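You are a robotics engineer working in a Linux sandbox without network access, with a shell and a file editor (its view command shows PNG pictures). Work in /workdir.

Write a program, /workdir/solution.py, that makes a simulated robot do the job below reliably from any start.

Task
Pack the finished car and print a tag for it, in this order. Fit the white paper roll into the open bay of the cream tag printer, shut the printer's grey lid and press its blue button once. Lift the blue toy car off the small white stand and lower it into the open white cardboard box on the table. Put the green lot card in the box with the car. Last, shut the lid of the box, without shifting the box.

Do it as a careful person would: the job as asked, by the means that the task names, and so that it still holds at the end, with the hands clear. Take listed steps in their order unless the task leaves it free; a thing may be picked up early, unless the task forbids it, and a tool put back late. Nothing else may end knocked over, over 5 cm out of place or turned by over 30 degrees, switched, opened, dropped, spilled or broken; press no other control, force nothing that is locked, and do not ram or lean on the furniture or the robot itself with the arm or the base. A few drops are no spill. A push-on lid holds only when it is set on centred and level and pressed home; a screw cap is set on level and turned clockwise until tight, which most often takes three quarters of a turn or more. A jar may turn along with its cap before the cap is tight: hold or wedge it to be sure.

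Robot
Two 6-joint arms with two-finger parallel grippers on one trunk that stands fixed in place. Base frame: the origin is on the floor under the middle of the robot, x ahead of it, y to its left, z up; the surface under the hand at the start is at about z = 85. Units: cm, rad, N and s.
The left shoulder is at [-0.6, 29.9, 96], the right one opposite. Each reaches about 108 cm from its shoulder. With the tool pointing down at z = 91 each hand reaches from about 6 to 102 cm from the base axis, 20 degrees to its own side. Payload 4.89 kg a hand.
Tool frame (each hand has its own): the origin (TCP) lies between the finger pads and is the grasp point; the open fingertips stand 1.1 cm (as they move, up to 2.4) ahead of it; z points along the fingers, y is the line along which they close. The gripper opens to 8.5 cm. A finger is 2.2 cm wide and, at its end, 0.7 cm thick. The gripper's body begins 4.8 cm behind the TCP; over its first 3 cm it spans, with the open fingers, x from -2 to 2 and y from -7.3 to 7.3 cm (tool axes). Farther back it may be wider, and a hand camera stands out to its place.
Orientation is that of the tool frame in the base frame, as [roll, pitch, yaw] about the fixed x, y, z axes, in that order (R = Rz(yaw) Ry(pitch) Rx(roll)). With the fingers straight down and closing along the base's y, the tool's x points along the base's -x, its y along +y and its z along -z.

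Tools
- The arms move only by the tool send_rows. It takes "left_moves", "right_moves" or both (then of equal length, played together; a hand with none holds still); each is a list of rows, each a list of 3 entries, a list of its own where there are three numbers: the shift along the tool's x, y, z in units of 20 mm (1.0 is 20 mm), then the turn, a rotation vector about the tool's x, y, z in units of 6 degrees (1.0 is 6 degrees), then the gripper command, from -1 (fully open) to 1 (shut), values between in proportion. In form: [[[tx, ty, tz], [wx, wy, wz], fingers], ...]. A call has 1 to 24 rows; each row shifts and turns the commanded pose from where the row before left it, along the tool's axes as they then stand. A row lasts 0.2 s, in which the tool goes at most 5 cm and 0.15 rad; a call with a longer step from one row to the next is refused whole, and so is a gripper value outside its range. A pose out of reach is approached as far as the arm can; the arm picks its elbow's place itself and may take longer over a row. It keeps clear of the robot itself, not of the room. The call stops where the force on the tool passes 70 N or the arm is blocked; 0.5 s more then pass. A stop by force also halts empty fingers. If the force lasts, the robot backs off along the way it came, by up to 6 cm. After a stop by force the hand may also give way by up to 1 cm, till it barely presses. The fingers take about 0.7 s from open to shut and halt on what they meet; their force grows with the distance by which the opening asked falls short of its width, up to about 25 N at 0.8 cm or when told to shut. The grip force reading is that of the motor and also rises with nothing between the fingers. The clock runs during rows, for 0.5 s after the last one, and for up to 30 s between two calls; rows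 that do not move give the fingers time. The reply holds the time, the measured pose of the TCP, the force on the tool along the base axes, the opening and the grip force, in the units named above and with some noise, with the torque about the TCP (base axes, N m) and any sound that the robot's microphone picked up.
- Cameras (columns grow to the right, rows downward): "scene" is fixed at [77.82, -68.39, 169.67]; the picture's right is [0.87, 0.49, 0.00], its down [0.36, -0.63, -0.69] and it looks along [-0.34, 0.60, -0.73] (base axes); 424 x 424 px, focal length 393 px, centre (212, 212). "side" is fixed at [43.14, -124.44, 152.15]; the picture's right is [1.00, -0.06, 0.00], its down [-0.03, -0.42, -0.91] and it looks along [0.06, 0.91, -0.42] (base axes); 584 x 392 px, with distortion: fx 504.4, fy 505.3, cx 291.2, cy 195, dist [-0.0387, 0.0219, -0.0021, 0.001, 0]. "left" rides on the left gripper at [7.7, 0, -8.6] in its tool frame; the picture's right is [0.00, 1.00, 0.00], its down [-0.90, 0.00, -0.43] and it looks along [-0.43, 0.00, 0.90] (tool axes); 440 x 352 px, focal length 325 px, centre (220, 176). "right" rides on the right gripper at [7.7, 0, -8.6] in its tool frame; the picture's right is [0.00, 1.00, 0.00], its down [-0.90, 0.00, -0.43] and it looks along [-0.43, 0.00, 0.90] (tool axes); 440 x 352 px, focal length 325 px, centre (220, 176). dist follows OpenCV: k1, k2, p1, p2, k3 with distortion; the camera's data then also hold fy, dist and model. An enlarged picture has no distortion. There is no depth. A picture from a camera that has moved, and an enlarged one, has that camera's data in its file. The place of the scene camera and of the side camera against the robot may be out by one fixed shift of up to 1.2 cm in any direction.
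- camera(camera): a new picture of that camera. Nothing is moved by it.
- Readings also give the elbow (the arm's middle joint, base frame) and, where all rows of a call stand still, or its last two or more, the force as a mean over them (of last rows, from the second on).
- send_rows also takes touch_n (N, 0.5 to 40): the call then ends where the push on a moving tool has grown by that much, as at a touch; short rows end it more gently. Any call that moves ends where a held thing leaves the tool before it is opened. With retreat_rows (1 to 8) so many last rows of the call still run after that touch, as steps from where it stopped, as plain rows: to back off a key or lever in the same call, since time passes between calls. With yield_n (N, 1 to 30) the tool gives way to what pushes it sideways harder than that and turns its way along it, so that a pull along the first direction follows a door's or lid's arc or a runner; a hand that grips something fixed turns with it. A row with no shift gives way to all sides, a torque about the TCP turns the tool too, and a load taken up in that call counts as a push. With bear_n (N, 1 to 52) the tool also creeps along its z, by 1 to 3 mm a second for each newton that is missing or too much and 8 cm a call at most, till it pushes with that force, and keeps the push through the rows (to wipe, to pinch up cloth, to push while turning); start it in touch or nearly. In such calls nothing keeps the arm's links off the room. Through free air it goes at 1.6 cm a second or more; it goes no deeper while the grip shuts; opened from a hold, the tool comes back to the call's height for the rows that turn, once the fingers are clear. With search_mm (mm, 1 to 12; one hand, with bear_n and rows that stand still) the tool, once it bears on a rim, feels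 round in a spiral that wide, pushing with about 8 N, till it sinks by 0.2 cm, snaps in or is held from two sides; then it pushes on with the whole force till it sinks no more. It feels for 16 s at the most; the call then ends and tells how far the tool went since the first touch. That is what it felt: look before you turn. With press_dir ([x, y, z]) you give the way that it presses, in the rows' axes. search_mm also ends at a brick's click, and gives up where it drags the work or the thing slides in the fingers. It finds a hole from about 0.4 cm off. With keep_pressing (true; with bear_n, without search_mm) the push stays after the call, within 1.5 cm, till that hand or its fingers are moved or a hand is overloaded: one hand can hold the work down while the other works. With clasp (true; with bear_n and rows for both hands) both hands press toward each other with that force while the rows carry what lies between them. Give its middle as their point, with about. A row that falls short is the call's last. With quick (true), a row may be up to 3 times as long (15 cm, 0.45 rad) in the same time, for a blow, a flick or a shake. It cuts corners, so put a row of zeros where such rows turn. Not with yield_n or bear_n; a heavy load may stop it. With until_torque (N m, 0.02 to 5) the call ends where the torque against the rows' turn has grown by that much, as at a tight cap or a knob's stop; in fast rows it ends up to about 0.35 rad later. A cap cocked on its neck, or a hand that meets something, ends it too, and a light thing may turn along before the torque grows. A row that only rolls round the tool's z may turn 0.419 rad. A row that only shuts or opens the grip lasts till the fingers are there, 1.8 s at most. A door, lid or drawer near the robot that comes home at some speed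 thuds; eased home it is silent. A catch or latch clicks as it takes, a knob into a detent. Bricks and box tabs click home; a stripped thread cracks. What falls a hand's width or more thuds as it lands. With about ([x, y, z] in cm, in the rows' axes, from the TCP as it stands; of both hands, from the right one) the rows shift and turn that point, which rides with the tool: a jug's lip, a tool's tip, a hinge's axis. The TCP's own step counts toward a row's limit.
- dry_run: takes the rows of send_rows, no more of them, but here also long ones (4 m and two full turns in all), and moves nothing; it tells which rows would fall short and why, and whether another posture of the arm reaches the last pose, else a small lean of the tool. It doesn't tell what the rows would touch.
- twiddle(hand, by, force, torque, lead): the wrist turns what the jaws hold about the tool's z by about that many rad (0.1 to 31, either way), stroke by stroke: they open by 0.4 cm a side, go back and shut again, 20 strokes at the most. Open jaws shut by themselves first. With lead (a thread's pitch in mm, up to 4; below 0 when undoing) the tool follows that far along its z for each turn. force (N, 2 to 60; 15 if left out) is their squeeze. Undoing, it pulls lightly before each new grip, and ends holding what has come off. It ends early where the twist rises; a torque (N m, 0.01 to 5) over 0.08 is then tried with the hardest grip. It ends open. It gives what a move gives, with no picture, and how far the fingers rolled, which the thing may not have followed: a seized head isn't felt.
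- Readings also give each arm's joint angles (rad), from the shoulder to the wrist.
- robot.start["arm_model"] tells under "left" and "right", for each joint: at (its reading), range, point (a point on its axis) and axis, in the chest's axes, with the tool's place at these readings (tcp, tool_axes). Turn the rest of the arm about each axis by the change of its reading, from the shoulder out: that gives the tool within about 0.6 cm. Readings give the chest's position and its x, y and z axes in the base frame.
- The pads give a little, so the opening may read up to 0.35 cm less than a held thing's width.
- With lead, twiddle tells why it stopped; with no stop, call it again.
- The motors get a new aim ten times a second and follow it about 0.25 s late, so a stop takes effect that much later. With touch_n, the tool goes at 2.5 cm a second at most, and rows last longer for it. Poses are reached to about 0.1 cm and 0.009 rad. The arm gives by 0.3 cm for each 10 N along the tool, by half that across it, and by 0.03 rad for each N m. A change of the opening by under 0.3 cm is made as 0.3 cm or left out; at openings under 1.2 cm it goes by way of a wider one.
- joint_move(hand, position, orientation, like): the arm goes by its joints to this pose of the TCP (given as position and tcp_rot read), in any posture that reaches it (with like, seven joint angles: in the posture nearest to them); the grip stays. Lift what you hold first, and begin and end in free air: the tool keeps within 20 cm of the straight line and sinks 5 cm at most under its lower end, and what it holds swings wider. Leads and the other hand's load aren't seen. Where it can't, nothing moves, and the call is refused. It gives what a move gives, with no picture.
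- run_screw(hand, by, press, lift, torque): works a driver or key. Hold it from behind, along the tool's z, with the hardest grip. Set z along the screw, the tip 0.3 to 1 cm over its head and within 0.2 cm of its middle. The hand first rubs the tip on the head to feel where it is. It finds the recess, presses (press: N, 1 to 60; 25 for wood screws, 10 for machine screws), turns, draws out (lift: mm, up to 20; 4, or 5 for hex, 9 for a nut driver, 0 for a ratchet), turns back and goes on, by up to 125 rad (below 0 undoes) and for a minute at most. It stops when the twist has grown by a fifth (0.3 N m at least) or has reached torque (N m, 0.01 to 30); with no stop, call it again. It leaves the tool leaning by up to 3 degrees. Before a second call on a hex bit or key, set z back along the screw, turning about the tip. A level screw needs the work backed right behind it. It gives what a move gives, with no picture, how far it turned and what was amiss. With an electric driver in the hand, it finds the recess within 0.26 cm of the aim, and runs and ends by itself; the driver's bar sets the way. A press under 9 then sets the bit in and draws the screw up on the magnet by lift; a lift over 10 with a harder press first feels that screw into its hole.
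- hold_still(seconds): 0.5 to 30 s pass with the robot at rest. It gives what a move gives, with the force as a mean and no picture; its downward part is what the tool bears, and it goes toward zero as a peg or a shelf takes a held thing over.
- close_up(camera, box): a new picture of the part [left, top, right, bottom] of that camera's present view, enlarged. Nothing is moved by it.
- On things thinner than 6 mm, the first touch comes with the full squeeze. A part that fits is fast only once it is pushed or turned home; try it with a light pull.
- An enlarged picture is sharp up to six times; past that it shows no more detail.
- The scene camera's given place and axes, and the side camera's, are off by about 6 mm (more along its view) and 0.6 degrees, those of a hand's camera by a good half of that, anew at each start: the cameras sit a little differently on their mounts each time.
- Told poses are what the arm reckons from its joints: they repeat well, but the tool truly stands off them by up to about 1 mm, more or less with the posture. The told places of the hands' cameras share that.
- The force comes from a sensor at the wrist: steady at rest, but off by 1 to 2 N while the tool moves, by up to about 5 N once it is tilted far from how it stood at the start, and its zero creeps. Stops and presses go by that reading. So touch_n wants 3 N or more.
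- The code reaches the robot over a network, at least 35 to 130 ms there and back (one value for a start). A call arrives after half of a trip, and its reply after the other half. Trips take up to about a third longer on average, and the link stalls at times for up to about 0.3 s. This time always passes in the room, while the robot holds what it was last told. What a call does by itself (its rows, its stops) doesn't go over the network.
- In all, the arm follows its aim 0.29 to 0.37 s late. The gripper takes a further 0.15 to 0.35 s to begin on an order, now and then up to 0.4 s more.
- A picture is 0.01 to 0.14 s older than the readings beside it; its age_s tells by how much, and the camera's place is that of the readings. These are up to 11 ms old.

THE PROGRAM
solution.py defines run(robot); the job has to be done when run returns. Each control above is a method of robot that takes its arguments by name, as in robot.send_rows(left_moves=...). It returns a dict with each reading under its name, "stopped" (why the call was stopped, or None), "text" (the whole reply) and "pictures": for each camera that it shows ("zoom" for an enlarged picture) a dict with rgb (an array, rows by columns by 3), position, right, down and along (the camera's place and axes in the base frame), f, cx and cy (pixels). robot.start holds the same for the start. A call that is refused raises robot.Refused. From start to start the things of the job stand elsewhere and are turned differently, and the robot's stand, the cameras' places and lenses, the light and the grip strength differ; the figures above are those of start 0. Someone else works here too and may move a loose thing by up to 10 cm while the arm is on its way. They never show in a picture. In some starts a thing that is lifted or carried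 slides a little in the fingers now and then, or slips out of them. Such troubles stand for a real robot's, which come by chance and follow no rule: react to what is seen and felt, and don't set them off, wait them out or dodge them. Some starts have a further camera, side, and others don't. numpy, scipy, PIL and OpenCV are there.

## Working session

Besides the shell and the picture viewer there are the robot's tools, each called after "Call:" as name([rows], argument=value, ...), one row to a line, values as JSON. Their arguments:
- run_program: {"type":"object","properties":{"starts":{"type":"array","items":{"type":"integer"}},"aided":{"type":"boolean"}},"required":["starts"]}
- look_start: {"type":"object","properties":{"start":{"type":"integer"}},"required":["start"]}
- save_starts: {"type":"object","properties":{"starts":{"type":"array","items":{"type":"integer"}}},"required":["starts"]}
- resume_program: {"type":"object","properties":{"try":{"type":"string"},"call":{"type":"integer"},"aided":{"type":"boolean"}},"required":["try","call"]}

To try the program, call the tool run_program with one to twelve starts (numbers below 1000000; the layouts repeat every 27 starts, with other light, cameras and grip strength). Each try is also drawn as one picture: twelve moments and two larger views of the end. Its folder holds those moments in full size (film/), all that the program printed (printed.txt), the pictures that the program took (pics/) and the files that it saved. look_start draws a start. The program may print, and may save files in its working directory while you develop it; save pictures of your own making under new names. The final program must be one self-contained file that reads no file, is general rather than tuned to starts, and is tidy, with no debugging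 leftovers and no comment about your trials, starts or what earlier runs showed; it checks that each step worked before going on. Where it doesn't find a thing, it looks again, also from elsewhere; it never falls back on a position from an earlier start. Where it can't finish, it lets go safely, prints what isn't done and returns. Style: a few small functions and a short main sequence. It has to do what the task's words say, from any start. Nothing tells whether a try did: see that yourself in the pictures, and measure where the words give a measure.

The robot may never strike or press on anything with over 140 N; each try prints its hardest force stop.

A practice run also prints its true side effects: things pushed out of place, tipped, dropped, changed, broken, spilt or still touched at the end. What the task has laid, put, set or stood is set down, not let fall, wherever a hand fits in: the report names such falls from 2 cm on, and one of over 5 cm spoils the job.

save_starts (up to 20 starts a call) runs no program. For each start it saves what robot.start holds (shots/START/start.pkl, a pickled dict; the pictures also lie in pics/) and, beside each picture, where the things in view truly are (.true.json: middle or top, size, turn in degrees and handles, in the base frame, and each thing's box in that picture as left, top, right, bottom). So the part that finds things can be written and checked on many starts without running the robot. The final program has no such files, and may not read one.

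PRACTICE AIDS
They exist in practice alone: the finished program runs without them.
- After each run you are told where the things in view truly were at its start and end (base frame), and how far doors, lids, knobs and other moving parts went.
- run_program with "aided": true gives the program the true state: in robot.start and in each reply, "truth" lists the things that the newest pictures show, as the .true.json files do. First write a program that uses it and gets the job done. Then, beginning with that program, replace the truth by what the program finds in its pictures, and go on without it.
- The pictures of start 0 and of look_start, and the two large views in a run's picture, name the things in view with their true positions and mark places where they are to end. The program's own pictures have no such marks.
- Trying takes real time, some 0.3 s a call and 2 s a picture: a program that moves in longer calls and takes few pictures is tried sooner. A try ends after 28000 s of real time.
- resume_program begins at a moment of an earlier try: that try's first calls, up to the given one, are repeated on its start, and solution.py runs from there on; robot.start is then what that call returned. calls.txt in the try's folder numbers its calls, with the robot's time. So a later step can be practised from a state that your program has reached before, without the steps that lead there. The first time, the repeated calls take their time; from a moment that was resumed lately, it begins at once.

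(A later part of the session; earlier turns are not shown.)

View /workdir/view/m1.png

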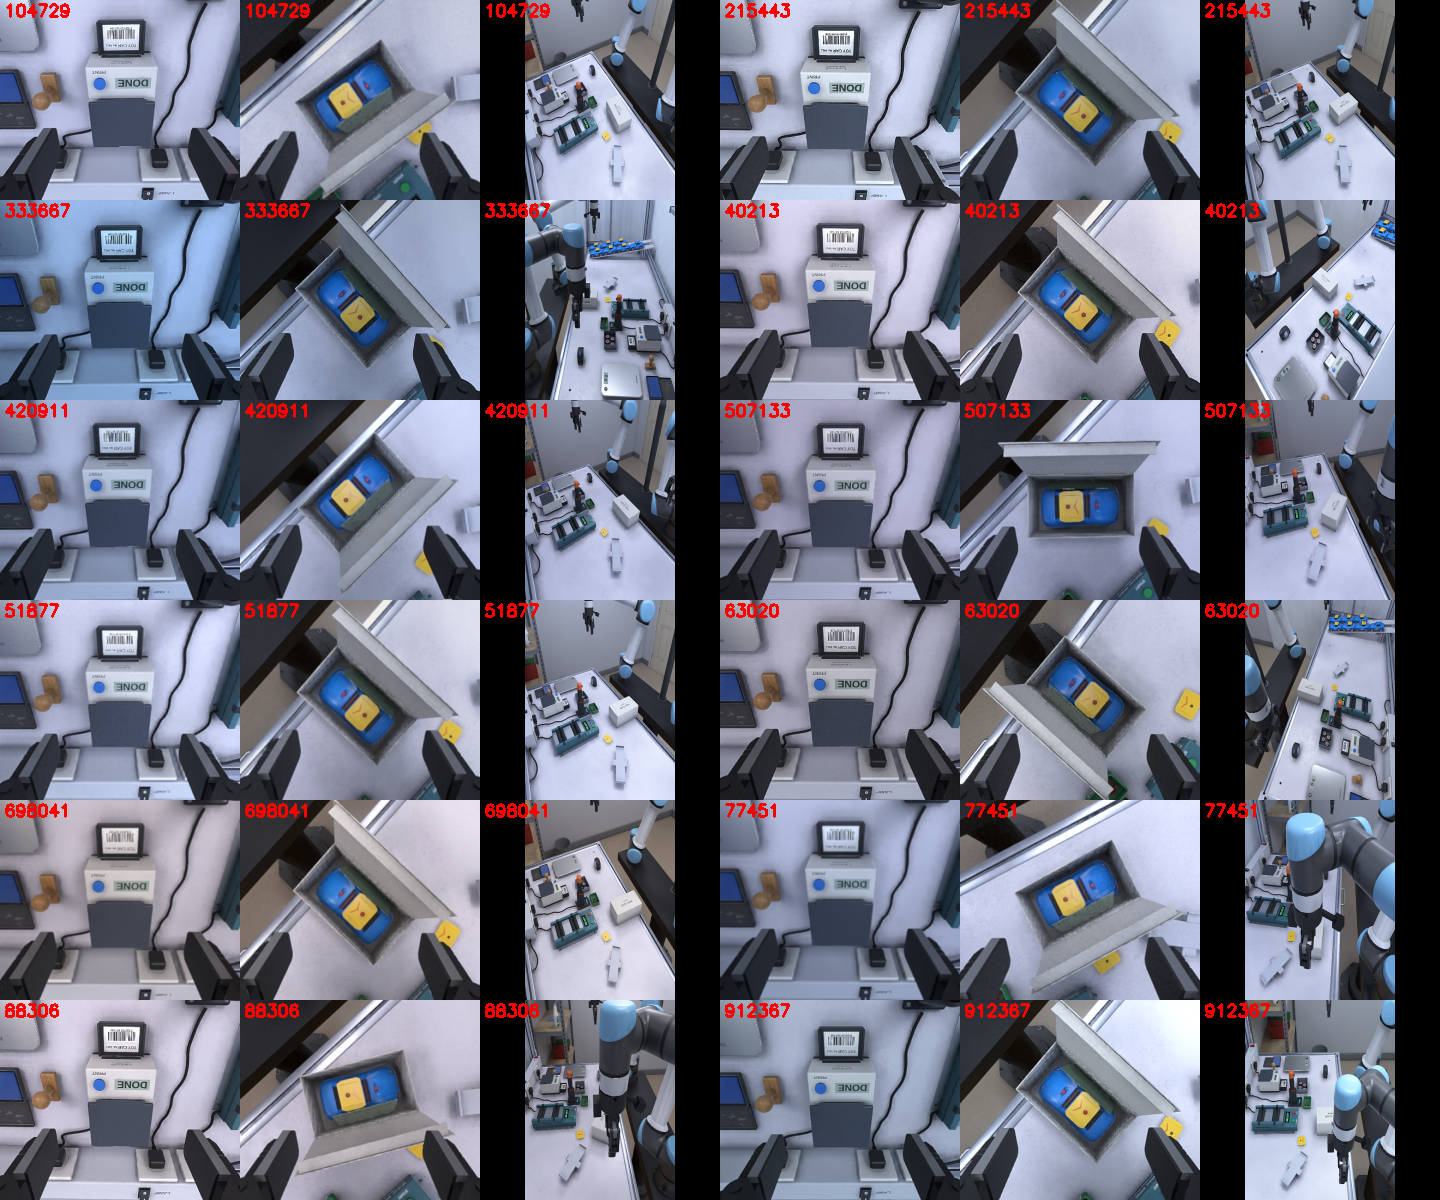

